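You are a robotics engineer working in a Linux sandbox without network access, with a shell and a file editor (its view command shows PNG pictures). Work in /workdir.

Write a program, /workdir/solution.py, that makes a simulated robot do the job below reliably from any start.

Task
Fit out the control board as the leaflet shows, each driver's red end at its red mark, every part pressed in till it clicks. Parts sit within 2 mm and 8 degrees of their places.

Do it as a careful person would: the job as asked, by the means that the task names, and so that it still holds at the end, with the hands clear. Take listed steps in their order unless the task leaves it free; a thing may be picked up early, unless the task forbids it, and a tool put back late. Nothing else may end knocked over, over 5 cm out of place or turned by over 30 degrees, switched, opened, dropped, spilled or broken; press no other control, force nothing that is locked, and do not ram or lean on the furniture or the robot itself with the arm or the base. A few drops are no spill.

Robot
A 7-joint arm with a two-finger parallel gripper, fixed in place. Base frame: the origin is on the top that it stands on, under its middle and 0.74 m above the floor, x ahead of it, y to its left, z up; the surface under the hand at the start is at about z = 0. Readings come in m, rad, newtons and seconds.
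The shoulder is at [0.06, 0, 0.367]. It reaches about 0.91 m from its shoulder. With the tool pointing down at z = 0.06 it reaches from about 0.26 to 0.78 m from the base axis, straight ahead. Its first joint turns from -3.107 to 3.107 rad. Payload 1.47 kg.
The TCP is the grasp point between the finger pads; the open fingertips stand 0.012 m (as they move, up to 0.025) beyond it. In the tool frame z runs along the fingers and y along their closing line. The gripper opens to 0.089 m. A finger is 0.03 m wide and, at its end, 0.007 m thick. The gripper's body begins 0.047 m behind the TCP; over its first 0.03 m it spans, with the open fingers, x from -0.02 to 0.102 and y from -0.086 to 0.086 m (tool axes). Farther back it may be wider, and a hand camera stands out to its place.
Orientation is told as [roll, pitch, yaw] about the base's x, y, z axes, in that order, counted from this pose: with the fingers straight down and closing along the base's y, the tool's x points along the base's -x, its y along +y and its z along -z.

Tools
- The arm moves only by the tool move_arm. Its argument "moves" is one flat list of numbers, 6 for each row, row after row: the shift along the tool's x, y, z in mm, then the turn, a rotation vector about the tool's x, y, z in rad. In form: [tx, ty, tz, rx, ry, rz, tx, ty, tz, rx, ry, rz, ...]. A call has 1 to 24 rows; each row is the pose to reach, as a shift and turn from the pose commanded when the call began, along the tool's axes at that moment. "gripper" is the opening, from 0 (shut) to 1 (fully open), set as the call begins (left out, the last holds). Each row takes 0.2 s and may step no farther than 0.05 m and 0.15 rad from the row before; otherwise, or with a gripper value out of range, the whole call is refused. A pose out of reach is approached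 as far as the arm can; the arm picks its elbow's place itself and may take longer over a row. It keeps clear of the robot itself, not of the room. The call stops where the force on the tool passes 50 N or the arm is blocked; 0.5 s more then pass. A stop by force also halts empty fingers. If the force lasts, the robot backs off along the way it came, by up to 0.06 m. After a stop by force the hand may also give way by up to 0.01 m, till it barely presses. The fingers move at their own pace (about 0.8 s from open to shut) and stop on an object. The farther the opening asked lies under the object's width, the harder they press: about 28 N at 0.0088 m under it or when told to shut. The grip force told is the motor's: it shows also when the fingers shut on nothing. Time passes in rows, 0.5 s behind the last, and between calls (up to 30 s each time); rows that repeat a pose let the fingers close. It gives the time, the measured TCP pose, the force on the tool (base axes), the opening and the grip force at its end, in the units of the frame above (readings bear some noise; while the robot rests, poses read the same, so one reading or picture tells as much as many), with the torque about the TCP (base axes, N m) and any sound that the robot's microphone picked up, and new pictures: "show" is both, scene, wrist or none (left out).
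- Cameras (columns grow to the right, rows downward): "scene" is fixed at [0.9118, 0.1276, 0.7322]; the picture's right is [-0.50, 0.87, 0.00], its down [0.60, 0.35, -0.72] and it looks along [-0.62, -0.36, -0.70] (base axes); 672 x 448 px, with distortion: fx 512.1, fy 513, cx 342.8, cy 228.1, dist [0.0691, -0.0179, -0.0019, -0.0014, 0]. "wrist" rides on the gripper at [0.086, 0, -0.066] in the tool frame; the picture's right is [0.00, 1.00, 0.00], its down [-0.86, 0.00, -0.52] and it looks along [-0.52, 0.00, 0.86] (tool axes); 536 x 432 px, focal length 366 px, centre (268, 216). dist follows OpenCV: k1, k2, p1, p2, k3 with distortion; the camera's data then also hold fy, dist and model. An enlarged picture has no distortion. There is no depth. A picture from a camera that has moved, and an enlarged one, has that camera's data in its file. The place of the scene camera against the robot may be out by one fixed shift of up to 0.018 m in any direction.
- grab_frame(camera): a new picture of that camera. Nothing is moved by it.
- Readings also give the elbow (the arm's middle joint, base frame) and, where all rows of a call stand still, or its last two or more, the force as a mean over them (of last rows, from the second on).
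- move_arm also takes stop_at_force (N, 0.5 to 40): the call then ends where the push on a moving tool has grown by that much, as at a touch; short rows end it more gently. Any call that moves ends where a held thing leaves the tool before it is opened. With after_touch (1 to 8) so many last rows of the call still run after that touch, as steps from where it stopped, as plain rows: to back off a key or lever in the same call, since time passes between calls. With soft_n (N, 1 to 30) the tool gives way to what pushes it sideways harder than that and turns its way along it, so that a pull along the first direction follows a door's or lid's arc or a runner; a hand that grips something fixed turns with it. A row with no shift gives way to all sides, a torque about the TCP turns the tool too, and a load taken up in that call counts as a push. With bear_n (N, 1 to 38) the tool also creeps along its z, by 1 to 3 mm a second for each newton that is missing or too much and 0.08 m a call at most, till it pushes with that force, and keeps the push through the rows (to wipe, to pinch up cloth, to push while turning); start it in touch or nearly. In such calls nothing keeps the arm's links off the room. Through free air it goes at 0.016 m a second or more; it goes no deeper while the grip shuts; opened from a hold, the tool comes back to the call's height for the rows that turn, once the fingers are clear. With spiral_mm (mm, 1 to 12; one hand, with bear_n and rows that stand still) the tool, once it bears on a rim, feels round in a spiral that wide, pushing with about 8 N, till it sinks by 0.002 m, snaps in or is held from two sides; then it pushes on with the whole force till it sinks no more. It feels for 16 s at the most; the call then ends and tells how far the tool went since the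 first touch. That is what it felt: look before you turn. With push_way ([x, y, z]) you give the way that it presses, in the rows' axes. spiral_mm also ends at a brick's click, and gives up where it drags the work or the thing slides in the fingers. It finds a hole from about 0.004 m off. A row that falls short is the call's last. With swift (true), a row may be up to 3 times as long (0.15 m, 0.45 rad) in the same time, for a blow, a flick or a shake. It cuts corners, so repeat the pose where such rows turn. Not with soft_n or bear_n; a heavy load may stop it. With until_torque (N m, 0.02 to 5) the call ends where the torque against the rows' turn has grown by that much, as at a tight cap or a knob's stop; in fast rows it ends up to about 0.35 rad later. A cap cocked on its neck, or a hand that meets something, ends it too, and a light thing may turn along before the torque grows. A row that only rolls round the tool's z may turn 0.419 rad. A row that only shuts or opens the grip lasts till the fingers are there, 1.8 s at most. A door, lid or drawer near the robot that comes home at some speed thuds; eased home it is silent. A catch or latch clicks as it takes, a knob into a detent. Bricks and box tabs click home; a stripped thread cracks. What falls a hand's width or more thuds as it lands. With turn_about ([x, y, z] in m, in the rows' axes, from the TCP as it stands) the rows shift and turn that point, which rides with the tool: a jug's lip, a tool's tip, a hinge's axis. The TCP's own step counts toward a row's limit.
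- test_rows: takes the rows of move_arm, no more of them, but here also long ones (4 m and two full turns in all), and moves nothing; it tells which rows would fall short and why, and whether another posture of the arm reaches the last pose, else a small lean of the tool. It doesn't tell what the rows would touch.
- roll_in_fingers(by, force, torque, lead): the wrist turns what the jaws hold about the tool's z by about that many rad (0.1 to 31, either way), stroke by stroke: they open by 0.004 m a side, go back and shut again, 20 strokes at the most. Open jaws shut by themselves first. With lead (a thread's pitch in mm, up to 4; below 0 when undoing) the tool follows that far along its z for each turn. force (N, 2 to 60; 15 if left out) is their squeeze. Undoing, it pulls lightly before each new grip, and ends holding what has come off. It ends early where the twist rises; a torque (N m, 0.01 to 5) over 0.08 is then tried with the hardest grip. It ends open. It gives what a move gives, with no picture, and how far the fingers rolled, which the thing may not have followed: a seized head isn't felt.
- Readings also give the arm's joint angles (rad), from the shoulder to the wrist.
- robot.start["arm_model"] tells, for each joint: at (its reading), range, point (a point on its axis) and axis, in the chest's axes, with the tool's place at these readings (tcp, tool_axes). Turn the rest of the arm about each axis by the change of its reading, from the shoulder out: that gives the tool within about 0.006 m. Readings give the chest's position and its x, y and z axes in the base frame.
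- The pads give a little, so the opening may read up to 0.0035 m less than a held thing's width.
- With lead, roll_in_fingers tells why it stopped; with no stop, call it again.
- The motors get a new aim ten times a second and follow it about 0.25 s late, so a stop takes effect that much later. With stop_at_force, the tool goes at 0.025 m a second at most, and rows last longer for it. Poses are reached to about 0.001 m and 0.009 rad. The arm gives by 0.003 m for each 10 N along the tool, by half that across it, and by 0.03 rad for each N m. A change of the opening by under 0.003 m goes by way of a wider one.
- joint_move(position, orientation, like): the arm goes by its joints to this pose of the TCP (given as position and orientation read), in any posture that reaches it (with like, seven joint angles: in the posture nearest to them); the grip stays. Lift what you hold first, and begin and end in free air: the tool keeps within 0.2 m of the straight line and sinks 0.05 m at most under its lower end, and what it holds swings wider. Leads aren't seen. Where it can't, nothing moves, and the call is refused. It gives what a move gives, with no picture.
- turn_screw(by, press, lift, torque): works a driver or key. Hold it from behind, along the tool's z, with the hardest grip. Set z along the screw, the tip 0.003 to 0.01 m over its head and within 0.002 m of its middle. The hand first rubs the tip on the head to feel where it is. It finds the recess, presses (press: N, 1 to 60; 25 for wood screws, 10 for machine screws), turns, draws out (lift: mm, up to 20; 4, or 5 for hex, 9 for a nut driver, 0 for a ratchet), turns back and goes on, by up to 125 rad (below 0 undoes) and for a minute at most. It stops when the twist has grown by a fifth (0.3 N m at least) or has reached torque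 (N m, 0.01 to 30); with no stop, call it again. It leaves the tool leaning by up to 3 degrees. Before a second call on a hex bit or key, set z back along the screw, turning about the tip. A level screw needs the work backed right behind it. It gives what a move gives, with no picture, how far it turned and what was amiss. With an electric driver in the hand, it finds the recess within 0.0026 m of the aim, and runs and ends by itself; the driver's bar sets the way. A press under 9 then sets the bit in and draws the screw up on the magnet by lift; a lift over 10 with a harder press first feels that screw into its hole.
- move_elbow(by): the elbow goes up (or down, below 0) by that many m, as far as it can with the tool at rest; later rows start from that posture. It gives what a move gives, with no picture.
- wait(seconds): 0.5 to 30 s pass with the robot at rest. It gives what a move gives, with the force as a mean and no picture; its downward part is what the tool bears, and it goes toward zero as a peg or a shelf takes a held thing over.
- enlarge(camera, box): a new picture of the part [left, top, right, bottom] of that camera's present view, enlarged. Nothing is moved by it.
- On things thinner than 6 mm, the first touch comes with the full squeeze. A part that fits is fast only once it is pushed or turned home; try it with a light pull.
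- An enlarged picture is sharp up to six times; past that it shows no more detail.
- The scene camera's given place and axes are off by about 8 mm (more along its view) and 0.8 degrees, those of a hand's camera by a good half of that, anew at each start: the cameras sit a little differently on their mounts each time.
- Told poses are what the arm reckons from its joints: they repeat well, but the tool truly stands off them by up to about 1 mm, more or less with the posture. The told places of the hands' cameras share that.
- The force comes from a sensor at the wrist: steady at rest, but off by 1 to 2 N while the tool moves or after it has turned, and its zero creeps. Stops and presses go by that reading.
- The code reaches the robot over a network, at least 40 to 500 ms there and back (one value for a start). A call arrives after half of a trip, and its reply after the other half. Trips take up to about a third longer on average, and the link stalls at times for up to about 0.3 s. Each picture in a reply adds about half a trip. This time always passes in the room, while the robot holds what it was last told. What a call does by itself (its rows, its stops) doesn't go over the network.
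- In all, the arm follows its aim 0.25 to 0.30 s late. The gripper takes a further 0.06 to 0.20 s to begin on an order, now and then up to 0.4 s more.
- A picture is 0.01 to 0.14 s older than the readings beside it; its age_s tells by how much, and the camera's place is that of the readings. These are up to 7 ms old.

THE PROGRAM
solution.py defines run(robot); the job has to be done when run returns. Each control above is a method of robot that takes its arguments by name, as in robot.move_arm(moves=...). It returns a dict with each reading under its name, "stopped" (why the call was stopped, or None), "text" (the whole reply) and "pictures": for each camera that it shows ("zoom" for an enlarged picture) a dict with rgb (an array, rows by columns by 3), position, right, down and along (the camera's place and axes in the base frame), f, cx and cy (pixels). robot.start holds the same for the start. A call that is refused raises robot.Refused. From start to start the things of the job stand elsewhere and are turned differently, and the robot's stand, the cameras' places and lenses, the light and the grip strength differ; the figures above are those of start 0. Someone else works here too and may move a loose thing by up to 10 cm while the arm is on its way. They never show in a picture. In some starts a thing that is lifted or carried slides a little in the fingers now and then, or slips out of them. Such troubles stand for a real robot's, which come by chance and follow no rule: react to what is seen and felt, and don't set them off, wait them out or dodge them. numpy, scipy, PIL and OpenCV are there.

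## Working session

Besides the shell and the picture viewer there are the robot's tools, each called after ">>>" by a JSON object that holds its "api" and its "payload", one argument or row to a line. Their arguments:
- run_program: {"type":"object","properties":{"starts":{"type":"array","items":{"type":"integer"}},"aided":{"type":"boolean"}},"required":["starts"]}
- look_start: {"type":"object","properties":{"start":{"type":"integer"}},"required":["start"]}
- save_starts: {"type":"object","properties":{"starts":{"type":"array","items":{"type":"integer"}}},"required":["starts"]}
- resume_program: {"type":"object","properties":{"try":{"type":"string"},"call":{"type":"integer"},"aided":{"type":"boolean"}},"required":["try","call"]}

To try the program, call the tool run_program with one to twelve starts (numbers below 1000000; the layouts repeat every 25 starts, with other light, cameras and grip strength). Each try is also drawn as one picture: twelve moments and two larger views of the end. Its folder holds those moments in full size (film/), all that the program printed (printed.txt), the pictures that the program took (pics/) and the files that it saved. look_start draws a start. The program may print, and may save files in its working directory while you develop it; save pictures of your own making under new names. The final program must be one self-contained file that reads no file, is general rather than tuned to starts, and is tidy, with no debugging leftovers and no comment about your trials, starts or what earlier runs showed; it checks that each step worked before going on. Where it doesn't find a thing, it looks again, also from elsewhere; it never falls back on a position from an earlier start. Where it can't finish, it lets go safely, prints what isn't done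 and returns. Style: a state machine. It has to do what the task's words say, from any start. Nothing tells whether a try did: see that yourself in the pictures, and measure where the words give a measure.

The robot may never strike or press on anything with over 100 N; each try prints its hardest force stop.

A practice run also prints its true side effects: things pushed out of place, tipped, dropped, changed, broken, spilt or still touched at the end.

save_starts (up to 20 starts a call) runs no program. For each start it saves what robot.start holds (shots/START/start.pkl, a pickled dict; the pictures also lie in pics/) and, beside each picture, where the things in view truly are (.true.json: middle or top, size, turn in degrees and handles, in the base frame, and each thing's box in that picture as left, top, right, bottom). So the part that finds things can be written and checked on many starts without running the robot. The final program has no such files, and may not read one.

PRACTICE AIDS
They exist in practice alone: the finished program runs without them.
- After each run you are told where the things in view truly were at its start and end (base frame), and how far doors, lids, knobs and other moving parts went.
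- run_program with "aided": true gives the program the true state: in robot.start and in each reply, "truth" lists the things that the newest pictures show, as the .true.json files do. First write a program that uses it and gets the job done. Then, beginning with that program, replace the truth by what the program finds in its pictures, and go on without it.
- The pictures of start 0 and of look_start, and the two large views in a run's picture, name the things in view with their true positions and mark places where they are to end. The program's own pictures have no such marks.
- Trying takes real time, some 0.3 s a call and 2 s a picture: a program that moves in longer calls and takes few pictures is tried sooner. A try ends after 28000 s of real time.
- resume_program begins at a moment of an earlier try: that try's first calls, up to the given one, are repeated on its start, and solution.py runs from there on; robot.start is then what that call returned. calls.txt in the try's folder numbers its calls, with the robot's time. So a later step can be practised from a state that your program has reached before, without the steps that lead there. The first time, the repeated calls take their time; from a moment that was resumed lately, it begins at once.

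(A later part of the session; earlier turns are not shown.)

```bash
cd /workdir; cat src/70_plan.py; cat src/50_world.py
```

```text
# ----------------------------------------------------------------------------
# Planning: how to hold a part, and where to set it down for a new hold.
# ----------------------------------------------------------------------------

SPARE = 7.0               # the fingers open this much wider than a part
LIFT, STANDOFF = 15.0, 35.0   # a part is raised straight up by the first, then taken away by the second
REGRASP = 2.0             # the cost of setting a part down on the way


class Grasps:
    """Many ways to hold a kind of part: the tool's poses in the part's frame, the openings, the costs.
    Grasps with the same orientation share a stance."""

    DEPTHS, SIDEWAYS = (0.35, 0.5, 0.62, 0.72, 0.8, 0.87, 1.05), (0, -5, 5, -9, 9, -13, 13)

    def __init__(self, kind):
        body, angles, rows = kind.solid.with_berth(0), np.arange(-24, 24) * 7.5 * DEG, []
        shares = np.linspace(-0.96, 0.96, 25)
        for (index, axis, cost), sign, k in itertools.product(kind.handles, (1, -1), range(len(angles))):
            half, closing, side = body.half[index], sign * np.eye(3)[axis], np.eye(3)[1 - axis]
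            along = math.sin(angles[k]) * side - math.cos(angles[k]) * EZ
            R, width = np.column_stack([np.cross(closing, along), closing, along]), 2 * half[axis]
            x, _, z = (((shares[:, None, None] * side + shares[:, None] * EZ) * half).reshape(-1, 3) @ R).T
            for share, sideways in itertools.product(self.DEPTHS, self.SIDEWAYS):
                depth = (2 * share - 1) * (np.abs(along) @ half)
                pinched = x[(np.abs(x - sideways) < 15) & (z < depth) & (z > depth - 36)]
                area = 4 * half[1 - axis] * half[2] * len(pinched) / len(x)
                if area > 18:
                    T = pose(R, body.middle[index] + R @ (sideways, 0, depth - fingertip(width)))
                    rows.append((T, width, cost + 40 / area + 0.04 * abs(pinched.mean() - sideways),
                                 4 * k + 2 * axis + (sign > 0)))
        self.poses, self.width, self.cost, self.stance = map(np.array, zip(*rows))
        fits = self.room(np.eye(4), body, np.ones(len(rows), bool), wider=2.4) > 1.0
        self.poses, self.width, self.cost, self.stance = (x[fits] for x in (self.poses, self.width, self.cost, self.stance))
        self.slack = np.zeros(len(self.poses))   # how far each may cut into the berths

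    def plus(self, grasp, width):
        """These grasps and, as the last, the one in which a part is being held."""
        more = copy.copy(self)
        more.poses = np.concatenate([self.poses, grasp[None]])
        more.width, more.cost = np.append(self.width, width), np.append(self.cost, 0)
        more.stance, more.slack = np.append(self.stance, self.stance.max() + 1), np.append(self.slack, 0.6)
        return more

    def room(self, T, obstacles, among, wider=0.0, sweep=0.0):
        """The room round the hand in each grasp of a part at T."""
        room, obstacles = np.full(len(self.poses), -1.0), obstacles.near(T[:3, 3], 270)
        for width in np.unique(self.width[among]):
            chosen = among & (self.width == width)
            room[chosen] = hand(width + wider, sweep).solid.clearance(T @ self.poses[chosen], obstacles)
        return room

    def crowding(self, T, obstacles, among):
        """What each grasp of a part at T costs for its slant and for want of room."""
        slant = np.arccos(np.clip(-self.poses[:, :3, 2] @ T[2, :3], -1, 1))
        room = self.room(T, obstacles, among & (slant < 76 * DEG), sweep=SPARE) + self.slack
        return np.where(room > 0, 0.8 * (1 - room / 3) ** 2 + 0.5 * slant ** 2, np.inf)


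@functools.lru_cache(maxsize=None)
def grasps_of(kind):
    return Grasps(kind)


class Place:
    """A pose that a part may have, and what each grasp costs there. A goal ends the plan."""

    def __init__(self, T, costs, toll=0.0, goal=False, checked=True):
        self.T, self.costs, self.toll, self.goal, self.checked = T, costs, toll, goal, checked


class Approach:
    """The way of the tool to a part: from far, by near, to the grasp."""

    def __init__(self, part_pose, grasp, away, joints):
        self.part_pose, self.grasp, self.away, self.joints = part_pose, grasp, away, joints

    def path(self, part_pose=None):
        tool = (self.part_pose if part_pose is None else part_pose) @ self.grasp
        return shifted(tool, LIFT * EZ + STANDOFF * self.away), shifted(tool, LIFT * EZ), tool


class Carry:
    """One carry of a part: the width at which it is held, the approaches for taking and for leaving it,
    and whether it ends in the socket."""

    def __init__(self, width, taking, leaving, final):
        self.width, self.taking, self.leaving, self.final = width, taking, leaving, final


class Planner:
    def __init__(self, world):
        self.world, self.failures = world, []   # poses of the tool in which something went wrong

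    def plan(self, part, socket, regrasp=REGRASP, width=None):
        """The next carry of a part toward its socket, or with no socket to a free spot; None if there is none.
        A part that is in the hand comes with the width at which it is held."""
        world, kind = self.world, part.kind
        grasps, obstacles = grasps_of(kind), world.obstacles(part)
        if width:
            grasps = grasps.plus(inverse(part.grip), width)
            start = Place(None, np.r_[np.full(len(grasps.cost) - 1, np.inf), 0])
        else:
            start = Place(part.T, self.rate(grasps, part.T, obstacles))
        places = [self.seat(grasps, T, obstacles) for T in world.seats(socket)] if socket else []
        direct = min(((start.costs + grasps.cost + p.costs).min() for p in places), default=np.inf)
        for widen in (False, True)[int(direct > start.costs.min() + regrasp + 2):]:
            if widen and np.isfinite(start.costs).any():
                places += self.stations(part, grasps, obstacles, regrasp, goal=not socket)
            while chain := self.cheapest(grasps, start, places):
                approaches = self.checked(kind, grasps, chain, obstacles)
                if approaches:
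                    return Carry(grasps.width[chain[0][1]], *approaches[:2], bool(socket) and len(chain) == 2)
        return None

    def covering(self, socket, part):
        """Another thing that lies in the way into a socket, if there is one."""
        way = np.array([shifted(self.world.seats(socket)[0], z * EZ) for z in (socket.kind.foot, LIFT, 2 * LIFT, 0)])
        return next((other for other in self.world.loose + self.world.strays if other is not part
                     and socket.kind.solid.clearance(way, other.kind.solid.at(other.T)).min() < 0), None)

    def neighbours(self, part, socket):
        """Other loose parts close to this one or to its socket, the nearest first."""
        places = [part.middle] + ([self.world.seats(socket)[0][:3, 3]] if socket else [])
        distances = {other: np.linalg.norm(other.middle - places, axis=1).min() for other in self.world.loose}
        return sorted((other for other in distances if other is not part and distances[other] < 45), key=distances.get)

    def checked(self, kind, grasps, chain, obstacles):
        """The approaches along a chain. If one is wanting, the costs are put right and None is given."""
        approaches = []
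        for place, g in chain:
            if not place.checked:
                place.costs, place.checked = self.rate(grasps, place.T, obstacles), True
                return None
            in_hand = place.T is None
            approaches.append(None if in_hand else self.approach(kind, place.T, grasps.poses[g], grasps.width[g], obstacles))
            if not in_hand and approaches[-1] is None:
                alike = np.linalg.norm(grasps.poses[:, :3, 3] - grasps.poses[g, :3, 3], axis=1) < 12
                place.costs[alike & (grasps.stance == grasps.stance[g])] = np.inf
                return None
        return approaches

    @staticmethod
    def cheapest(grasps, start, places):
        """The cheapest chain of up to three carries from the start to a goal, as (place, grasp) for each
        taking and leaving; None if there is none."""
        if not places:
            return None
        costs, tolls, goals = (np.array([getattr(p, name) for p in places]) for name in ("costs", "toll", "goal"))
        levels = [np.where(goals, tolls, np.inf)]   # the cost from each place on, with so many carries left
        for _ in range(2):
            holding = grasps.cost + (costs + levels[-1][:, None]).min(0)
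            levels.append(tolls + np.where(goals, 0, (costs + holding).min(1)))
        chain, here = [], start
        while not here.goal:
            total = costs + levels.pop()[:, None] + here.costs + grasps.cost
            k, g = np.unravel_index(total.argmin(), total.shape)
            if not np.isfinite(total[k, g]):
                return None
            chain += [(here, g), (places[k], g)]
            here = places[k]
        return chain

    def rate(self, grasps, T, obstacles, among=True):
        costs = grasps.crowding(T, obstacles, among)
        for tool in self.failures:
            if np.linalg.norm(tool[:3, 3] - T[:3, 3]) < 60:
                likeness_of_turn = np.einsum("nij,ij->n", grasps.poses[:, :3, :3], T[:3, :3].T @ tool[:3, :3])
                costs += 1.2 * (likeness_of_turn > 1 + 2 * math.cos(20 * DEG))
        return self.with_reach(grasps, [T], costs, obstacles)[0]

    def with_reach(self, grasps, poses, costs, obstacles):
        """The costs of the grasps at each of the poses, with the awkwardness of the arm added."""
        order = np.argsort(costs)[:np.isfinite(costs).sum()]
        stances, first = np.unique(grasps.stance[order], return_index=True)
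        awkward = np.full((len(poses), grasps.stance.max() + 1), np.inf)
        if len(stances):
            tools = np.concatenate([T @ grasps.poses[order[first]] for T in poses])
            awkward[:, stances] = self.world.postures(tools, obstacles)[1].reshape(len(poses), -1)
        return costs + awkward[:, grasps.stance]

    def seat(self, grasps, T, obstacles):
        """The socket as a goal. Upright grasps are liked, and those that leave the camera a view of it."""
        lean = np.arccos(np.clip(-grasps.poses[:, 2, 2], -1, 1))
        rays = unit((T @ grasps.poses @ CAMERA)[:, :3, 3] - T[:3, 3])
        sightlines = T[:3, 3] + 4 * EZ + np.array([18, 28, 38])[:, None, None] * rays
        hidden = obstacles.near(T[:3, 3], 60).distances(sightlines).min((0, 2)) < 0
        costs = self.rate(grasps, T, obstacles, lean < 50 * DEG) + 2 * (lean / (20 * DEG)) ** 2 + 0.5 * hidden
        return Place(T, costs, goal=True)

    def stations(self, part, grasps, obstacles, toll, goal):
        """Where the part could be set down: on free spots of the table, or flat over a rack's corner."""
        spots, places = self.free_spots(part), []
        groups = [([flat_pose(*spot[:2], yaw) @ rest for spot in spots for yaw in np.arange(8) * math.pi / 4],
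                   TABLE, 0.1 / steady) for rest, steady in part.kind.rests if steady > 7 * DEG]
        if self.world.racks and not goal:
            corners = [rack.T @ flat_pose(x * RACK.shape.high[0], y * RACK.shape.high[1], math.atan2(y, x), RACK_TOP)
                       for rack in self.world.racks for x in (-1, 1) for y in (-1, 1)]
            support = Solid.joined([TABLE, RACK.solid.at(self.world.racks[0].T)])
            groups += [([T @ perch for T in corners], support, 0.2) for perch in part.kind.perches]
        for poses, support, risk in groups:
            rough = self.with_reach(grasps, poses, grasps.crowding(poses[0], support, True) + 0.1, obstacles)
            places += [Place(T, costs, toll + risk, goal, False) for T, costs in zip(poses, rough)]
        others = self.world.obstacles(part, *self.world.racks)
        return [p for p in places if np.isfinite(p.costs).any() and others.distances(p.T[:3, 3] + 30 * EZ).min() > 25]

    def openness(self, spots, part):
        """How well spots on the table suit a part: by the room round them, and by being within easy reach."""
        world = self.world
        room = Solid.joined([t.kind.solid.at(t.T) for t in world.things(part)]).distances(spots + 10 * EZ).min(-1)
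        radius = np.linalg.norm((spots - world.arm.kinematics.points[0])[..., :2], axis=-1)
        return np.minimum(room, 110) - 0.4 * np.maximum(np.abs(radius - 460) - 60, 0) - world.outside(spots, 60)

    def free_spots(self, part):
        """Two open spots on the table, well apart."""
        board, ((x0, y0), (x1, y1)) = self.world.board, WORK_AREA
        spots = apply(board.T, [(x, y, 0) for x in range(x0, x1, 15) for y in range(y0, y1, 15)])
        merit = self.openness(spots, part) - 0.03 * np.linalg.norm(spots - board.middle, axis=1)
        first = spots[merit.argmax()]
        return first, spots[np.where(np.linalg.norm(spots - first, axis=1) > 170, merit, -np.inf).argmax()]

    def approach(self, kind, T, grasp, width, obstacles):
        """A free way to and from a grasp: straight from above, or else along the fingers."""
        world, tool, empty = self.world, T @ grasp, hand(width, SPARE).solid
        laden = Solid.joined([empty, kind.solid.at(inverse(grasp))])
        (joints,), (awkward,) = world.postures(tool[None], obstacles)
        rising = np.array([shifted(tool, share * LIFT * EZ) for share in (0.25, 0.5, 0.75)])
        if not np.isfinite(awkward) or empty.clearance(rising, obstacles).min() <= 0:
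            return None
        for away in (EZ, -tool[:3, 2], unit(-tool[:3, 2] * [1, 1, 0.3])):
            leaving = np.array([shifted(tool, LIFT * EZ + share * STANDOFF * away) for share in np.linspace(0, 1, 6)])
            postures, awkward = world.arm.kinematics.inverse(leaving, near=joints)
            room = laden.clearance(leaving, obstacles, 8.0)
            if np.isfinite(awkward).all() and room.min() > 0 and room[-1] > 6 and world.arm_clearance(postures, obstacles).min() > 3:
                return Approach(T, grasp, away, postures[-1])
        return None

    def strokes(self, part):
        """Pushes that take a part toward open ground, the best first: (direction, length, gain)."""
        others, body = self.world.obstacles(part), part.kind.solid.with_berth(0)
        lengths, found = np.arange(0, 131, 10.0), []
        for angle in np.arange(24) * 15 * DEG:
            way = turn(EZ * angle) @ EX
            room = body.clearance(np.array([shifted(part.T, 2 * EZ + s * way) for s in lengths]), others)
            free = np.minimum.accumulate(room) > min(room[0], 1.0) - 0.4
            merit = self.openness(part.middle * [1, 1, 0] + lengths[:, None] * way, part)
            gain = np.where(free & (lengths > 15), merit - merit[0] - 0.05 * lengths, -np.inf)
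            if np.isfinite(gain).any():
                found.append((way, lengths[gain.argmax()], gain.max()))
        return sorted(found, key=lambda stroke: -stroke[2])

    def rake(self, part):
        """A push of the shut fingers against a part that cannot be grasped where it lies: the tool's poses
        above the start, at the start and at the end, and the posture for the first. None if there is none."""
        world, shut = self.world, hand(0)
        others, every = (world.obstacles(*without).near(part.middle, 400) for without in ([part], []))
        corners = shut.shape.corners.reshape(-1, 3)
        foot = part.middle * [1, 1, 0] + EZ * (max(part.kind.lowest(part.T), 0) + 1.2)
        starts, costs = [], []   # for a push along x
        for roll, pitch, side in itertools.product((0, -15, 15, -25, 25, -33, 33, -42, 42), (0, -12, 12, -25, 25), (-1, 1)):
            R = turn(EX * pitch * DEG) @ turn(EY * roll * DEG) @ turn(EZ * side * math.pi / 2) @ FINGERS_DOWN
            points = corners @ R.T
            low = points[points[:, 2] < points[:, 2].min() + 3]
            edge = np.array([low[:, 0].max(), (low[:, 1].min() + low[:, 1].max()) / 2, low[:, 2].min()])
            for aside, back in itertools.product((0, -5, 5, -10, 10), (9, 12, 15, 18, 22, 28, 36)):
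                starts.append(pose(R, np.array([-back, aside, 0]) - edge))
                costs.append(abs(roll) / 40 + abs(pitch) / 12 + abs(aside) / (4 if pitch else 8) + back / 30)
        for way, length, _ in self.strokes(part):
            poses, cost = flat_pose(*foot[:2], heading(way), foot[2]) @ np.array(starts), np.array(costs)
            for tool in self.failures:
                cost[np.linalg.norm(poses[:, :3, 3] - tool[:3, 3], axis=1) < 8] = np.inf
            stroke = (length + 8) * way
            for shift in [z * EZ for z in (0, 10, 25, 50)] + [share * stroke for share in np.linspace(0.1, 1, 10)]:
                poses, cost = poses[np.isfinite(cost)], cost[np.isfinite(cost)]
                obstacles = others if shift @ way > 0 else every
                cost[shut.solid.clearance(pose(position=shift) @ poses, obstacles) < 0.3] = np.inf
            best = np.argsort(cost)[:np.isfinite(cost).sum()]
            best = best[np.unique(poses[best, :3, :3].round(3), axis=0, return_index=True)[1]]
            if len(best):
                paths = np.stack([pose(position=shift) @ poses[best] for shift in (50 * EZ, 0 * EZ, stroke)], 1)
                joints, awkward = world.postures(paths.reshape(-1, 4, 4), others)
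                total = cost[best] + awkward.reshape(-1, 3).max(1)
                if np.isfinite(total).any():
                    return paths[total.argmin()], joints[3 * total.argmin()]
        return None

# ----------------------------------------------------------------------------
# What is known of the bench, and moving through it.
# ----------------------------------------------------------------------------

TALL, LOW = 280.0, 42.0   # nothing on the bench is higher than the first, no loose thing higher than the second
SWEEPS = np.array([700, 700, 500, 500, 250, 250, 110])   # how far, at most, one rad of each joint moves the hand


class Thing:
    def __init__(self, kind, T):
        self.kind, self.T = kind, T

    @property
    def middle(self):
        return apply(self.T, self.kind.shape.middle)


class World:
    def __init__(self, arm):
        self.arm, self.stand = arm, Thing(STAND, np.eye(4))
        self.board = self.leaflet = None
        self.racks, self.loose, self.strays = [], [], []
        self.seated = {}       # socket: part
        self.held = None       # a part; its grip is its pose in the tool's frame
        self.unknown = TALL    # below this height there may be things that have not been seen

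    def things(self, *without):
        every = [self.stand, self.board, self.leaflet, *self.racks, *self.loose, *self.strays, *self.seated.values()]
        return [t for t in every if t is not None and t not in without]

    def obstacles(self, *without, floor=0.0):
        solids = [t.kind.solid.at(t.T) for t in self.things(*without)]
        solids.append(Solid.of([box("none", 4000, 4000, (-100, floor))], 0.3))
        if self.board:
            solids.append(FENCE.solid.at(self.board.T))
        return Solid.joined(solids)

    def outside(self, points, rim=0):
        """How far points lie outside of the work area; with a rim, outside of its inner part."""
        local = apply(inverse(self.board.T), points)[..., :2]
        return np.linalg.norm(local - np.clip(local, *(WORK_AREA + [[rim], [-rim]])), axis=-1)

    def seats(self, socket):
        """The poses that a part may have in a socket."""
        return [self.board.T @ socket.seat @ flat_pose(0, 0, yaw) for yaw in (0, math.pi)[:1 + socket.kind.symmetric]]

    def hand(self):
        """The hand as it is now, with what it holds."""
        solids = [hand(round(self.arm.opening)).solid]
        return Solid.joined(solids + ([self.held.kind.solid.at(self.held.grip)] if self.held else []))

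    def arm_clearance(self, joints, obstacles):
        middles, radii = self.arm.kinematics.balls(joints)
        return (obstacles.distances(middles).min(2) - radii).min(1)

    def postures(self, poses, obstacles):
        """Joint angles for the poses and how awkward they are; infinitely so where the arm has no room."""
        joints, awkward = self.arm.kinematics.inverse(poses)
        return joints, np.where(self.arm_clearance(joints, obstacles) > 5, awkward, np.inf)

    def room(self, joints, moving, obstacles):
        """The room that the arm and the hand have in each of the postures."""
        poses = self.arm.kinematics.forward(joints)[0]
        return np.minimum(moving.clearance(poses, obstacles, 15.0), self.arm_clearance(joints, obstacles))

    def passable(self, start, end, moving, obstacles):
        """Whether there is room on the way from one posture to another; less will do near the ends."""
        joints = np.linspace(start, end, min(int(np.abs(end - start) @ SWEEPS / 12) + 3, 160))
        room, places = self.room(joints, moving, obstacles), self.arm.kinematics.forward(joints)[0][:, :3, 3]
        way = np.r_[0, np.linalg.norm(np.diff(places, axis=0), axis=1).cumsum()]
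        return (room > np.minimum(12, np.minimum(room[0] + 0.1 * way, room[-1] + 0.1 * (way[-1] - way))) - 1).all()

    def aloft(self, joints):
        """This posture, and postures ever higher above it and nearer to the middle of the arm's reach."""
        kinematics, found = self.arm.kinematics, [joints]
        T = kinematics.forward(joints[None])[0][0]
        radial = (T[:3, 3] - kinematics.points[0]) * [1, 1, 0]
        inward = unit(radial) * np.clip(np.linalg.norm(radial), 330, 500) - radial
        upright, top = rotvec(aligning(T[:3, 2], -EZ)), max(380 - T[2, 3], 190)
        for rise, share, alike in ((40, 0, True), (90, 0, True), (90, 0.3, True), (top, 0.2, True), (180, 0.6, True),
                                   (top, 1, True), (180, 0.6, False), (top, 1, False)):
            goal = nudged(T, np.r_[rise * EZ + share * inward, share * upright])
            (higher,), (awkward,) = kinematics.inverse(goal[None], near=found[-1] if alike else None)
            if np.isfinite(awkward):
                found.append(higher)
        return found

    def route(self, end):
        """The shortest free way to a posture, as a list of postures; None if there is none."""
        start, moving, obstacles = self.arm.joints, self.hand(), self.obstacles(floor=self.unknown)
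        if self.passable(start, end, moving, obstacles):
            return [end]
        stops = [start, end]
        for joints in (start, end):
            rungs = np.array(self.aloft(joints))
            room = self.room(rungs, moving, obstacles)
            stops += list(rungs[1:][room[1:] > min(room[0], 8) - 1])
        lengths = np.abs(np.array(stops)[:, None] - stops) @ SWEEPS + 150
        free = functools.lru_cache(maxsize=None)(lambda a, b: self.passable(stops[a], stops[b], moving, obstacles))
        while (onward := dijkstra(lengths, indices=1, return_predecessors=True)[1])[0] >= 0:
            a, way = 0, []
            while a != 1 and free(a, onward[a]):
                a = onward[a]
                way.append(stops[a])
            if a == 1:
                return way
            lengths[onward[a], a] = np.inf
        return None

    def travel(self, goal, joints):
        """Take the tool to a pose, in the given posture. Tells whether a way was found."""
        way = self.route(joints)
        return way is not None and all(self.swing(q, goal if q is way[-1] else None) for q in way)

    def swing(self, joints, goal=None, splits=2):
        arm = self.arm
        if arm.swing(arm.kinematics.forward(joints[None])[0][0] if goal is None else goal, joints):
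            return True
        return splits > 0 and self.swing((arm.joints + joints) / 2, None, splits - 1) and self.swing(joints, goal, splits - 1)
```

```bash
cd /workdir; cat dev/lg.sh; cat dev/hooks3.py; ls runs/023_start*/ | head -40; SKIP="pokes 0\|REPLAN" dev/lg.sh 023_start1 0 1 | head -5; wc -l runs/023_start*/log.txt
```

```text
#!/bin/bash
# lg.sh RUN[_startS] [t0 t1]
for d in $(ls -d /workdir/runs/$1 /workdir/runs/$1_start* 2>/dev/null); do f=$d/log.txt; echo "#### $(basename $d)"
if [ -n "$3" ]; then grep -v "footprints\|boardfit\|leaffit" $f | awk -v a=$2 -v b=$3 '$1>=a && $1<=b' | cut -c1-170
else grep "SEATED\|DEV DROP\|PRINT\|GIVE_UP\|SEARCH\|RECOVER\|REPLAN\|RAKE\|LAY_DOWN\|LOOK_FOR\|MAKE_OUT\|FEEL\|PUSH\|None\|BAD\|calib\|thud\|EXC" $f | grep -v "${SKIP:-zzzz}" | cut -c1-150; fi; done

_DROPPED = set(); _RNG = np.random.default_rng(int(os.getcwd().split("start")[-1]) if "start" in os.getcwd() else 0)
@hook(Job, "arrive")
def _(old, self):
    if self.socket in _DROPPED or _RNG.random() > 0.7:
        _DROPPED.add(self.socket); return old(self)
    _DROPPED.add(self.socket); arm = self.arm
    arm.slide(shifted(arm.aim, np.r_[_RNG.uniform(-25, 25, 2), 12])); self.way_out = []
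    log("DEV DROP", self.socket.name, apply(inverse(self.world.board.T), arm.aim[:3, 3]))
    arm.grip(self.carry.width + 6); arm.grip(0)
    return self.bring
runs/023_start1/:
calls.txt
dbg
film
film.png
log.txt
pics
printed.txt
solution.py

runs/023_start12/:
calls.txt
dbg
film
film.png
log.txt
pics
printed.txt
solution.py

runs/023_start20/:
calls.txt
dbg
film
film.png
log.txt
pics
printed.txt
solution.py

runs/023_start3/:
calls.txt
dbg
film
film.png
log.txt
pics
printed.txt
solution.py
#### 023_start1
   777 runs/023_start1/log.txt
   861 runs/023_start12/log.txt
   738 runs/023_start20/log.txt
  1025 runs/023_start3/log.txt
  3401 total
```

```bash
cd /workdir; cat dev/hooks.py dev/hooks2.py
```

```text
# ---- development hooks (not part of the final program) ----
import time, pickle, os
np.set_printoptions(precision=2, suppress=True, linewidth=170)
_LOG = open("log.txt", "w"); _T0 = time.time(); _N = [0]
def log(*a): _LOG.write(" ".join(["%5.0f" % (time.time() - _T0)] + [str(x) for x in a]) + "\n"); _LOG.flush()
def pstr(T): return "(%.1f %.1f %.1f) yaw %.1f tilt %.1f" % (*T[:3, 3], heading(T[:3, 0]) / DEG, math.acos(np.clip(abs(T[2, 2]), 0, 1)) / DEG if T[2,2]<0 and False else math.acos(np.clip(T[2, 2], -1, 1)) / DEG)
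def overlay(view, items, name, text=""):
    im = np.ascontiguousarray((255 * np.clip(view.rgb * (view.gains / 255), 0, 1) ** .75).astype("u1"))
    for shape, T in items:
        e = Edges(shape, T, view, 3000)
        for p in view.project(apply(T, e.points)): cv2.circle(im, tuple(int(round(v * 16)) for v in p), 10, (255, 0, 255), -1, cv2.LINE_AA, 4)
    _N[0] += 1; os.makedirs("dbg", exist_ok=True)
    cv2.putText(im, f"{_N[0]} {name} {text}", (3, 14), 0, 0.5, (255, 255, 0), 1)
    cv2.imwrite(f"dbg/{_N[0]:03d}_{name}.jpg", im[:, :, ::-1]); return _N[0]
def dump(n, view, **more):
    hid = [(t.kind.name, t.T, t.kind.shape.boxes if t.kind.name in ("hand", "stray") else None) for t in view.hiding]
    pickle.dump(dict(rgb=cv2.imencode(".png", view.rgb)[1], T=view.T, told=view.told, f=view.f, centre=view.centre, gains=view.gains, hiding=hid, **more), open(f"dbg/{n:03d}.pkl", "wb"))
def hook(cls, name):
    def deco(fn):
        old = getattr(cls, name)
        setattr(cls, name, lambda self, *a, **k: fn(old, self, *a, **k))
    return deco
_LAST = {}
@hook(Sight, "view_of")
def _(old, self, *a, **k):
    _LAST["view"] = v = old(self, *a, **k); return v
@hook(Sight, "snap")
def _(old, self):
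    _LAST["wide"] = v = old(self); return v
@hook(Sight, "settle")
def _(old, self, m, view):
    r = old(self, m, view); _LAST["match"] = (m, r); return r
@hook(Sight, "identify")
def _(old, self, wide, pixel, kinds):
    t = time.time(); part = old(self, wide, pixel, kinds)
    if kinds:
        m0, m = _LAST["match"]; v = _LAST["view"]
        n = overlay(v, [(m.kind.shape, m.T)], "id", "%s q%.2f s%.2f %s" % (m.kind.name, m.quality, m.support, "rest" if m is not m0 else "FREE"))
        dump(n, v, kinds=[k.name for k in kinds], middle=wide.on_level(pixel, 10), kind=m.kind.name, pose=m.T)
        log(f"  #{n} id", m.kind.name if part else "STRAY " + m.kind.name, "mid", apply(m.T, m.kind.shape.middle).round(1), "yaw %.0f tilt %.0f" % (heading(m.T[:3, 0]) / DEG, math.acos(np.clip(m.T[2, 2], -1, 1)) / DEG),
            "q %.2f s %.2f (free %.2f %.2f low %.1f)" % (m.quality, m.support, m0.quality, m0.support, m0.kind.lowest(m0.T)), "rest" if m is not m0 else "FREE", "d %.0f" % np.linalg.norm(m.T[:3, 3] - v.eye), "%.1fs" % (time.time() - t))
    return part
@hook(Sight, "scan")
def _(old, self, *a, **k):
    r = old(self, *a, **k); w = self.world; v = _LAST["wide"]
    n = overlay(v, [(t.kind.shape, t.T) for t in w.things()], "scan"); dump(n, v, things=[(t.kind.name, t.T) for t in w.things()])
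    log(f"#{n} scan: loose", len(w.loose), "racks", len(w.racks), "strays", len(w.strays)); return r
@hook(Sight, "find_board")
def _(old, self):
    r = old(self); w = self.world
    if r: overlay(_LAST["view"], [(BOARD.shape, w.board.T)], "board")
    log("board", r and pstr(w.board.T), "gains", self.gains); return r
@hook(Sight, "find_leaflet")
def _(old, self):
    r = old(self); w = self.world
    n = overlay(_LAST["view"], [(LEAFLET.shape, w.leaflet.T)] if r else [], "leaflet"); dump(n, _LAST["view"], board=w.board.T)
    log("leaflet", r and (pstr(w.leaflet.T), apply(w.leaflet.T @ inverse(LEAFLET_LEAN), (0, 96.5, 0)))); return r
@hook(Sight, "calibrate")
def _(old, self):
    r = old(self); log("calib", r, pstr(self.world.board.T), difference(self.correction, np.eye(4)) * [1, 1, 1, 1000, 1000, 1000]); return r
_fit = fit_edges
def fit_edges(shape, T, views, *a, **k):
    r = _fit(shape, T, views, *a, **k)
    if shape is BOARD.shape: log("   boardfit", r[0][:3, 3], "yaw %.2f" % (heading(r[0][:3, 0]) / DEG), "tilt", 1000 * r[0][2, :2], "s %.2f" % r[2])
    if shape is LEAFLET.shape: log("   leaffit", r[0][:3, 3], "s %.2f" % r[2], np.linalg.inv(r[1])[:2, :2].trace())
    return r
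_ff = find_footprints
def find_footprints(kind, *a, **k):
    r = _ff(kind, *a, **k); log("   footprints", kind.name, [round(float(s), 2) for s, _ in r[:6]]); return r
@hook(Arm, "swing")
def _(old, self, goal, joints):
    r = old(self, goal, joints)
    if not r or np.abs(self.joints - joints).max() > 0.25 or np.linalg.norm(self.force) > 4: log("   swing", r, joints, "got", self.joints, "F", self.force)
    return r

def tw(d): return "[%.2f %.2f %.2f | %.1f %.1f %.1f]" % (*d[:3], *(d[3:] / DEG))
def last_line(arm): return " ".join(l for l in arm.text.splitlines() if not l.startswith(("position", "orientation", "joint", "elbow", "chest", "ft_force", "gripper_", "wrist_t", "time_s"))).replace("the force on the tool changed by as much as was asked; the commanded pose now lies on the row's line, as far along as the tool got", "force")[:200]
def rel(T, seat): return tw(difference(inverse(seat) @ T, np.eye(4)))
@hook(Sight, "refit")
def _(old, self, part, T, *a, **k):
    m = old(self, part, T, *a, **k)
    n = overlay(m.view, [(m.kind.shape, m.T)], "refit", "q%.2f s%.2f" % (m.quality, m.support)); dump(n, m.view, kind=m.kind.name, pose=m.T, guess=T)
    _LAST["refit"] = m; _LAST["rtext"] = f"#{n} q %.2f s %.2f" % (m.quality, m.support)
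    if not _LAST.get("gripping"): log("  refit", _LAST["rtext"], tw(difference(m.T, T)))
    return m
@hook(Sight, "measure_grip")
def _(old, self):
    p = self.world.held; g = p.grip; _LAST["gripping"] = True; r = old(self); _LAST["gripping"] = False; job = _LAST["job"]
    log("  grip", _LAST["rtext"], "" if r else "BAD", "change", tw(difference(p.grip, g)), "w %.1f" % self.arm.opening, ("OFF " + rel(self.arm.tool @ p.grip, job.seat)) if _LAST["state"] in ("align", "feel") else ""); return r
@hook(Sight, "board_from_here")
def _(old, self, socket):
    r = old(self, socket); v = _LAST["view"]
    n = overlay(v, [(BOARD.shape, r)], "socket"); dump(n, v, board=r); _LAST["board"] = r
    log(f"  #{n} board here", tw(difference(r @ socket.seat, self.world.board.T @ socket.seat))); return r
@hook(Planner, "plan")
def _(old, self, part, *a, **k):
    t = time.time(); r = old(self, part, *a, **k)
    sl = lambda T: math.acos(np.clip(-T[2, 2], -1, 1)) / DEG
    log("  plan", part.kind.name, r and "w%.1f slant %.0f>%.0f final %s to %s grip %s" % (r.width, sl(r.taking.path()[2]) if r.taking else -1, sl(r.leaving.path()[2]), r.final, r.leaving.part_pose[:3, 3].round(), inverse(r.leaving.grasp)[:3, 3].round(1)), "%.1fs" % (time.time() - t)); return r
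@hook(Arm, "note")
def _(old, self, reply):
    old(self, reply)
    if self.stopped and _LAST.get("state") != "press" or "heard" in self.text: log("   ! t%.0f" % reply["time_s"], self.tool[:3, 3], "F", self.force, last_line(self))
    _LAST["time"] = reply["time_s"]
@hook(Arm, "grip")
def _(old, self, opening):
    old(self, opening)
    if abs(opening - self.opening) > 1: log("   fingers %.1f -> %.1f" % (opening, self.opening), "F", self.force)
_print = print
import sys, traceback
def print(*a):
    log("PRINT", *a); _print(*a)
    if sys.exc_info()[0] not in (None, Trouble): log("EXC", traceback.format_exc()); _print("EXC", traceback.format_exc()[-600:])
_CAP = [7000]
def _state(name):
    @hook(Job, name)
    def _(old, self, *a):
        _LAST["job"], _LAST["state"] = self, name
        if name not in ("choose", "plan", "arrive", "lift", "grasp"): log("==", name.upper(), self.socket.name if self.socket else "", "t%.0f" % _LAST["time"])
        if time.time() - _T0 > _CAP[0] and not self.world.held or time.time() - _T0 > _CAP[0] + 120: print("DEV CAP"); return None
        r = old(self, *a)
        if name == "press" and r == self.release: log("CLICK", self.socket.name, "cam %.0f" % (heading(inverse(self.world.board.T)[:3, :3] @ (apply(self.arm.tool, CAMERA[:3, 3]) - self.seat[:3, 3])) / DEG), tw(np.kron(np.eye(2), self.world.board.T[:3, :3].T) @ difference(self.arm.tool @ self.part.grip, self.seat)), "pokes", self.pokes)
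        if name == "release": log("SEATED", self.socket.name, "pokes", self.pokes, "carries", self.carries, rel(_LAST["refit"].T, self.sight.board_from_here(self.socket) @ inverse(self.world.board.T) @ self.part.T), self.socket in self.world.seated)
        return r
for _n in "choose inspect plan reach grasp bring set_down arrive align press feel release check search rake recover push_home finish replan give_up lift lay_down look_for_it make_out".split():
    if hasattr(Job, _n): _state(_n)

@hook(Arm, "slide")
def _(old, self, *a, **k):
    r = old(self, *a, **k); job = _LAST.get("job")
    if job and _LAST["state"] == "press": log("   PRESS", k["stop_at_force"], "at", rel(self.tool @ job.part.grip, job.seat), "w %.1f" % self.opening)
    return r
```

```bash
cd /workdir; grep -n "DEV DROP" runs/023_start20/log.txt; grep -v "footprints\|boardfit\|leaffit" runs/023_start20/log.txt | awk 'NR>60 && NR<150' | cut -c1-150
```

```text
62:  137 DEV DROP X [-46.01  10.55 112.39]
157:  239 DEV DROP E0 [ 40.91   6.94 112.39]
222:  396 DEV DROP E1 [ 68.36  49.36 113.39]
307:  525 DEV DROP 20 A [-10.93   4.42 109.06]
376:  633 DEV DROP 10 A [-57.3  -23.31 109.03]
552:  882 DEV DROP 24 V IN [-46.5  -57.08 111.67]
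  164 == RAKE X t144
  164 == INSPECT X t144
  170   #41 id axis driver mid [ 535.  -251.6   20.4] yaw 114 tilt 108 q 0.89 s 0.90 (free 0.89 0.90 low 9.8) FREE d 171 3.5s
  170 #42 scan: loose 12 racks 4 strays 5
  170   plan axis driver None 0.4s
  170 == RAKE X t148
  170 == GIVE_UP X t148
  170 == INSPECT Y t148
  175   #43 id axis driver mid [ 535.  -251.7   20.5] yaw 114 tilt 108 q 0.90 s 0.90 (free 0.90 0.90 low 9.9) FREE d 171 2.6s
  175 #44 scan: loose 12 racks 4 strays 5
  176   plan axis driver None 0.4s
  176 == RAKE Y t152
  176 == INSPECT Y t152
  180   #45 id axis driver mid [ 535.1 -251.6   20.4] yaw 114 tilt 108 q 0.89 s 0.90 (free 0.89 0.90 low 9.8) FREE d 171 2.7s
  181 #46 scan: loose 12 racks 4 strays 5
  181   plan axis driver None 0.5s
  181 == RAKE Y t156
  181 == INSPECT Y t156
  186   #47 id axis driver mid [ 535.1 -251.6   20.4] yaw 114 tilt 108 q 0.90 s 0.91 (free 0.90 0.91 low 9.8) FREE d 171 2.8s
  187 #48 scan: loose 12 racks 4 strays 5
  187   plan axis driver None 0.5s
  187 == RAKE Y t160
  187 == INSPECT Y t160
  192   #49 id axis driver mid [ 535.  -251.7   20.5] yaw 114 tilt 108 q 0.89 s 0.90 (free 0.89 0.90 low 9.8) FREE d 171 3.0s
  192 #50 scan: loose 12 racks 4 strays 5
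  193   plan axis driver None 0.4s
  193 == RAKE Y t165
  193 == GIVE_UP Y t165
  193 == INSPECT Z t165
  198   #51 id axis driver mid [ 535.1 -251.6   20.4] yaw 114 tilt 108 q 0.89 s 0.91 (free 0.89 0.91 low 9.8) FREE d 171 3.3s
  198 #52 scan: loose 12 racks 4 strays 5
  199   plan axis driver None 0.6s
  199 == RAKE Z t169
  199 == INSPECT Z t169
  206   #53 id axis driver mid [ 535.  -251.6   20.5] yaw 114 tilt 108 q 0.89 s 0.90 (free 0.89 0.90 low 9.8) FREE d 171 4.8s
  206 #54 scan: loose 12 racks 4 strays 5
  207   plan axis driver None 0.5s
  207 == RAKE Z t174
  207 == INSPECT Z t174
  212   #55 id axis driver mid [ 535.  -251.7   20.5] yaw 114 tilt 108 q 0.89 s 0.90 (free 0.89 0.90 low 9.9) FREE d 171 3.4s
  212 #56 scan: loose 12 racks 4 strays 5
  213   plan axis driver None 0.5s
  213 == RAKE Z t178
  213 == INSPECT Z t178
  219   #57 id axis driver mid [ 535.  -251.6   20.4] yaw 114 tilt 108 q 0.90 s 0.90 (free 0.90 0.90 low 9.8) FREE d 171 3.8s
  219 #58 scan: loose 12 racks 4 strays 5
  220   plan axis driver None 0.6s
  220 == RAKE Z t183
  220 == GIVE_UP Z t183
  220 == INSPECT E0 t183
  225   #59 id extruder driver mid [ 278.1 -102.7   11.4] yaw -110 tilt 0 q 0.86 s 0.90 (free 0.86 0.90 low -0.5) rest d 175 2.4s
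  225 #60 scan: loose 12 racks 4 strays 5
  226   plan extruder driver w11.0 slant 0>0 final True to [ 563. -213.   19.] grip [ 1.6  0.  30.9] 1.0s
  226 == REACH E0 t190
  230   refit #61 q 0.92 s 0.91 [0.25 0.02 -0.82 | 0.0 0.3 0.0]
  232   refit #62 q 0.83 s 0.90 [-0.33 0.34 0.04 | 0.0 -0.0 0.1]
  233    fingers 0.0 -> 10.8 F [ 0.   0.1 -0.1]
  235 == BRING E0 t208
  236   grip #63 q 0.75 s 0.89  change [0.42 -0.23 -0.07 | 0.0 0.1 -0.0] w 10.8 
  238   grip #64 q 0.73 s 0.87  change [0.10 0.04 -0.09 | -0.1 0.1 -0.1] w 10.8 
  239 DEV DROP E0 [ 40.91   6.94 112.39]
  240 == BRING E0 t214
  240 PRINT Trouble: the part has slipped out of the fingers.
  240 == RECOVER E0 t214
  240 == LOOK_FOR_IT E0 t215
  248   #65 id extruder driver mid [ 518.3 -196.3   21.2] yaw 31 tilt 67 q 0.76 s 0.88 (free 0.76 0.88 low 10.5) FREE d 326 5.6s
  248 #66 scan: loose 12 racks 4 strays 5
  248 == INSPECT E0 t219
  268   #67 id STRAY extruder driver mid [ 520.6 -196.9   11.6] yaw -57 tilt 0 q 0.55 s 0.44 (free 0.58 0.55 low 7.5) rest d 183 16.8s
  283   #68 id STRAY extruder driver mid [ 526.5 -192.3   24.4] yaw 117 tilt 35 q 0.54 s 0.41 (free 0.54 0.41 low 9.0) FREE d 166 15.1s
  283 #69 scan: loose 11 racks 4 strays 7
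  300   #70 id STRAY extruder driver mid [ 522.5 -191.5   13.9] yaw -139 tilt 28 q 0.42 s 0.44 (free 0.42 0.44 low -1.3) FREE d 329 12.0s
  300 #71 scan: loose 11 racks 4 strays 6
  328   #72 id extruder driver mid [ 518.5 -196.4   21. ] yaw 31 tilt 67 q 0.66 s 0.87 (free 0.66 0.87 low 10.2) FREE d 173 22.2s
  328 #73 scan: loose 12 racks 4 strays 5
  329   plan extruder driver w13.9 slant 59>8 final True to [ 563. -213.   19.] grip [-11.6   1.6  35.6] 0.9s
  329 == REACH E0 t272
  340   refit #74 q 0.70 s 0.83 [-1.26 0.34 -1.50 | -0.2 0.0 -0.0]
  341   refit #75 q 0.70 s 0.83 [1.26 -0.23 1.19 | -0.2 -0.1 0.0]
  343    fingers 0.0 -> 13.9 F [0.1 0.2 0.4]
  345 == BRING E0 t309
  345   grip #76 q 0.85 s 0.89  change [0.13 0.63 -0.06 | 1.3 -0.3 -1.0] w 13.9 
  345 == REPLAN E0 t309
  345   plan extruder driver w13.9 slant -1>7 final True to [ 563. -213.   19.] grip [-10.1   1.3  34.8] 0.3s
  345 == BRING E0 t309
  346   grip #77 q 0.84 s 0.89  change [0.03 -0.00 -0.03 | 0.0 -0.0 0.0] w 13.9 
  353   grip #78 q 0.89 s 0.93  change [-0.16 0.04 0.03 | -0.1 0.2 0.0] w 13.9 
  355   #79 board here [-0.16 -0.03 -0.08 | 0.0 -0.0 0.0]
  356 == ALIGN E0 t322
```

```bash
cd /workdir; cat dev/mo.py; python3 dev/mo.py 023_start20 2 41 42; echo; SKIP="pokes 0\|REPLAN" dev/lg.sh 023_start1 | tail -45
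```

```text
import sys,glob,cv2,numpy as np,os
# usage: [CROP=] [SC=] mo.py run cols (numbers | pattern)...  -> tmp/a.png
run=glob.glob('runs/'+sys.argv[1]+'*')[0]; cols=int(sys.argv[2]); fs=[]
for a in sys.argv[3:]:
    if a.isdigit(): fs+=sorted(glob.glob(f'{run}/dbg/{int(a):03d}_*.jpg'))
    elif '-' in a and a.replace('-','').isdigit():
        for k in range(int(a.split('-')[0]),int(a.split('-')[1])+1): fs+=sorted(glob.glob(f'{run}/dbg/{k:03d}_*.jpg'))
    else: fs+=sorted(glob.glob(f'{run}/dbg/*{a}*.jpg'))
C=int(os.environ.get('CROP',0)); SC=float(os.environ.get('SC',1)); ims=[]
for f in fs:
    a=cv2.imread(f)[:432,:536]; im=np.zeros((432,536,3),np.uint8); im[:a.shape[0],:a.shape[1]]=a
    if C: t=im[:20,:C].copy(); im=im[216-C//2:216+C//2,268-C//2:268+C//2].copy(); im[:20]=t
    if SC!=1: im=cv2.resize(im,None,fx=SC,fy=SC,interpolation=cv2.INTER_AREA)
    ims.append(im)
while len(ims)%cols: ims.append(np.zeros_like(ims[0]))
cv2.imwrite('tmp/a.png',np.vstack([np.hstack(ims[i:i+cols]) for i in range(0,len(ims),cols)]))

#### 023_start1
   20 calib True (310.6 70.5 -0.5) yaw -44.9 tilt 0.1 [-6.07  2.19  3.29 -2.91 -1.96  1.3 ]
  142 DEV DROP X [-29.44  28.54 112.39]
  144 PRINT Trouble: the part has slipped out of the fingers.
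  144 == RECOVER X t145
  145 == LOOK_FOR_IT X t146
  314 DEV DROP Z [-14.23  34.18 113.39]
  316 PRINT Trouble: the part has slipped out of the fingers.
  316 == RECOVER Z t373
  316 == LOOK_FOR_IT Z t374
  436 DEV DROP E0 [ 47.46  10.27 113.33]
  437 PRINT Trouble: the part has slipped out of the fingers.
  437 == RECOVER E0 t531
  437 == LOOK_FOR_IT E0 t532
  606 DEV DROP 20 A [-40.17   7.75 112.45]
  608 PRINT Trouble: the part has slipped out of the fingers.
  608 == RECOVER 20 A t742
  608 == LOOK_FOR_IT 20 A t744
  747 DEV DROP 10 A [-46.7   -5.   113.02]
  749 PRINT Trouble: the part has slipped out of the fingers.
  749 == RECOVER 10 A t911
  749 == LOOK_FOR_IT 10 A t912
  759   plan red fuse None 0.5s
  759 == RAKE 10 A t920
  765   plan red fuse None 0.7s
  765 == RAKE 10 A t924
  770   plan red fuse None 0.6s
  770 == RAKE 10 A t929
  776   plan red fuse None 0.6s
  776 == RAKE 10 A t934
  777 == GIVE_UP 10 A t934
  796 DEV DROP HOT END [-18.09 -52.4  113.39]
  798 PRINT Trouble: the part has slipped out of the fingers.
  798 == RECOVER HOT END t964
  798 == LOOK_FOR_IT HOT END t965
  887 DEV DROP 24 V IN [-69.15 -20.06 115.15]
  888 PRINT Trouble: the part has slipped out of the fingers.
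  888 == RECOVER 24 V IN t1099
  889 == LOOK_FOR_IT 24 V IN t1100
 1125 PRINT Not done: 10 A.
```

View /workdir/tmp/a.png

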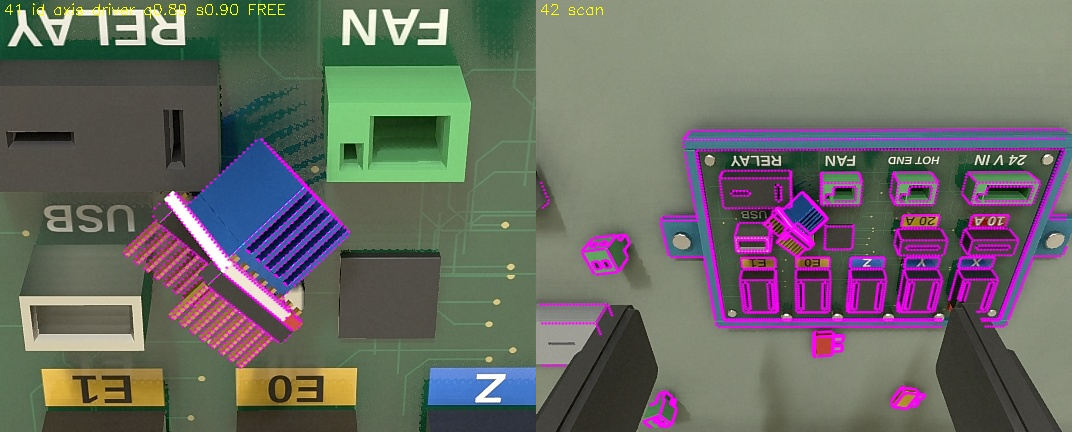

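```bash
cd /workdir; for f in runs/0{16,17,18,19,20,21,22}_start*/log.txt; do [ -f $f ] && grep -A4 "slipped out" $f | grep -v "RECOVER\|footpr\|LOOK_FOR" | cut -c1-140 | sed "s|^|$(basename $(dirname $f)) |"; done 2>/dev/null | head -60
```

```text
018_start8   268 PRINT Trouble: the part has slipped out of the fingers.
018_start8   276   #54 id axis driver mid [300.6 258.4  23.8] yaw -91 tilt 29 q 0.70 s 0.62 (free 0.70 0.62 low 9.2) FREE d 315 3.9s
019_start8   404 PRINT Trouble: the part has slipped out of the fingers.
019_start8   410   #107 id yellow fuse mid [408.8  -7.8   2.2] yaw -41 tilt 87 q 0.92 s 0.91 (free 0.93 0.92 low -0.4) rest d 333 2.4s
021_start9   888 PRINT Trouble: the part has slipped out of the fingers.
021_start9   899   #219 id stick mid [464.7  11.8  24.6] yaw -128 tilt 79 q 0.79 s 0.77 (free 0.79 0.77 low 12.6) FREE d 289 6.7s
022_start10   597 PRINT Trouble: the part has slipped out of the fingers.
022_start10   623   #84 id extruder driver mid [ 572.8 -163.7   24.5] yaw 164 tilt 90 q 0.69 s 0.86 (free 0.69 0.86 low 16.8) FREE d 313 20.3s
```

```bash
cd /workdir; SKIP="pokes 0\|REPLAN\|RECOVER\|slipped" dev/lg.sh 023_start3 | uniq -f1 | head -90
```

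```text
#### 023_start3
   21 calib True (270.1 230.1 -0.5) yaw -90.0 tilt 0.1 [ 1.71 -2.26 -8.38 -3.77  4.57  9.1 ]
  153 DEV DROP X [-73.04  12.14 112.39]
  155 == LOOK_FOR_IT X t153
  256 DEV DROP Y [-25.63   5.   113.34]
  258 == LOOK_FOR_IT Y t290
  267   plan axis driver None 0.4s
  303 == RAKE Y t351
  319   plan axis driver None 0.4s
  319 == RAKE Y t376
  336   plan axis driver None 0.4s
  336 == RAKE Y t405
  403 == SEARCH Z t478
  486   plan axis driver None 0.4s
  486 == RAKE Z t548
  500 == SEARCH Z t569
  509   plan axis driver None 0.5s
  509 == RAKE Z t580
  529   plan axis driver None 0.3s
  529 == RAKE Z t604
  554   plan axis driver None 0.5s
  554 == RAKE Z t639
  568 == SEARCH Z t655
  583 == SEARCH Z t676
  594 == SEARCH Z t691
  605 == SEARCH Z t706
  615 == SEARCH Z t720
  626 == SEARCH Z t735
  639 == GIVE_UP Z t750
  665 DEV DROP E0 [ 17.3    8.28 112.39]
  668 == LOOK_FOR_IT E0 t782
  682   plan extruder driver None 0.3s
  682 == RAKE E0 t793
  693   plan extruder driver None 0.4s
  693 == RAKE E0 t801
  704   plan extruder driver None 0.3s
  704 == RAKE E0 t809
  712   plan extruder driver None 0.3s
  712 == RAKE E0 t816
  716 == GIVE_UP E0 t816
  721   plan extruder driver None 0.3s
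  721 == RAKE E1 t823
  731   plan extruder driver None 0.3s
  731 == RAKE E1 t830
  741   plan extruder driver None 0.3s
  741 == RAKE E1 t838
  750   plan extruder driver None 0.3s
  750 == RAKE E1 t846
  754 == GIVE_UP E1 t846
  817 DEV DROP 20 A [-24.67 -22.68 113.57]
  818 == LOOK_FOR_IT 20 A t937
  905 == SEARCH 10 A t1049
  963 DEV DROP 10 A [-70.05  14.85 114.58]
  965 == LOOK_FOR_IT 10 A t1130
 1158 DEV DROP FAN [  7.21 -29.12 112.67]
 1160 == LOOK_FOR_IT FAN t1378
 1163 == SEARCH FAN t1382
 1183 == SEARCH FAN t1398
 1204 == SEARCH FAN t1416
 1281   plan narrow plug None 0.8s
 1281 == RAKE FAN t1480
 1289 == SEARCH FAN t1495
 1318 == SEARCH FAN t1516
 1363   plan narrow plug None 0.7s
 1363 == RAKE FAN t1545
 1364 == GIVE_UP FAN t1545
 1391 DEV DROP 24 V IN [-78.65 -61.48 111.67]
 1393 == LOOK_FOR_IT 24 V IN t1594
 1498 DEV DROP RELAY [ 35.44 -44.38 109.69]
 1500 == LOOK_FOR_IT RELAY t1736
 1613 DEV DROP USB [ 45.15 -11.95 122.89]
 1615 == LOOK_FOR_IT USB t1886
 1714 PRINT Not done: Z, E0, E1, FAN.
```

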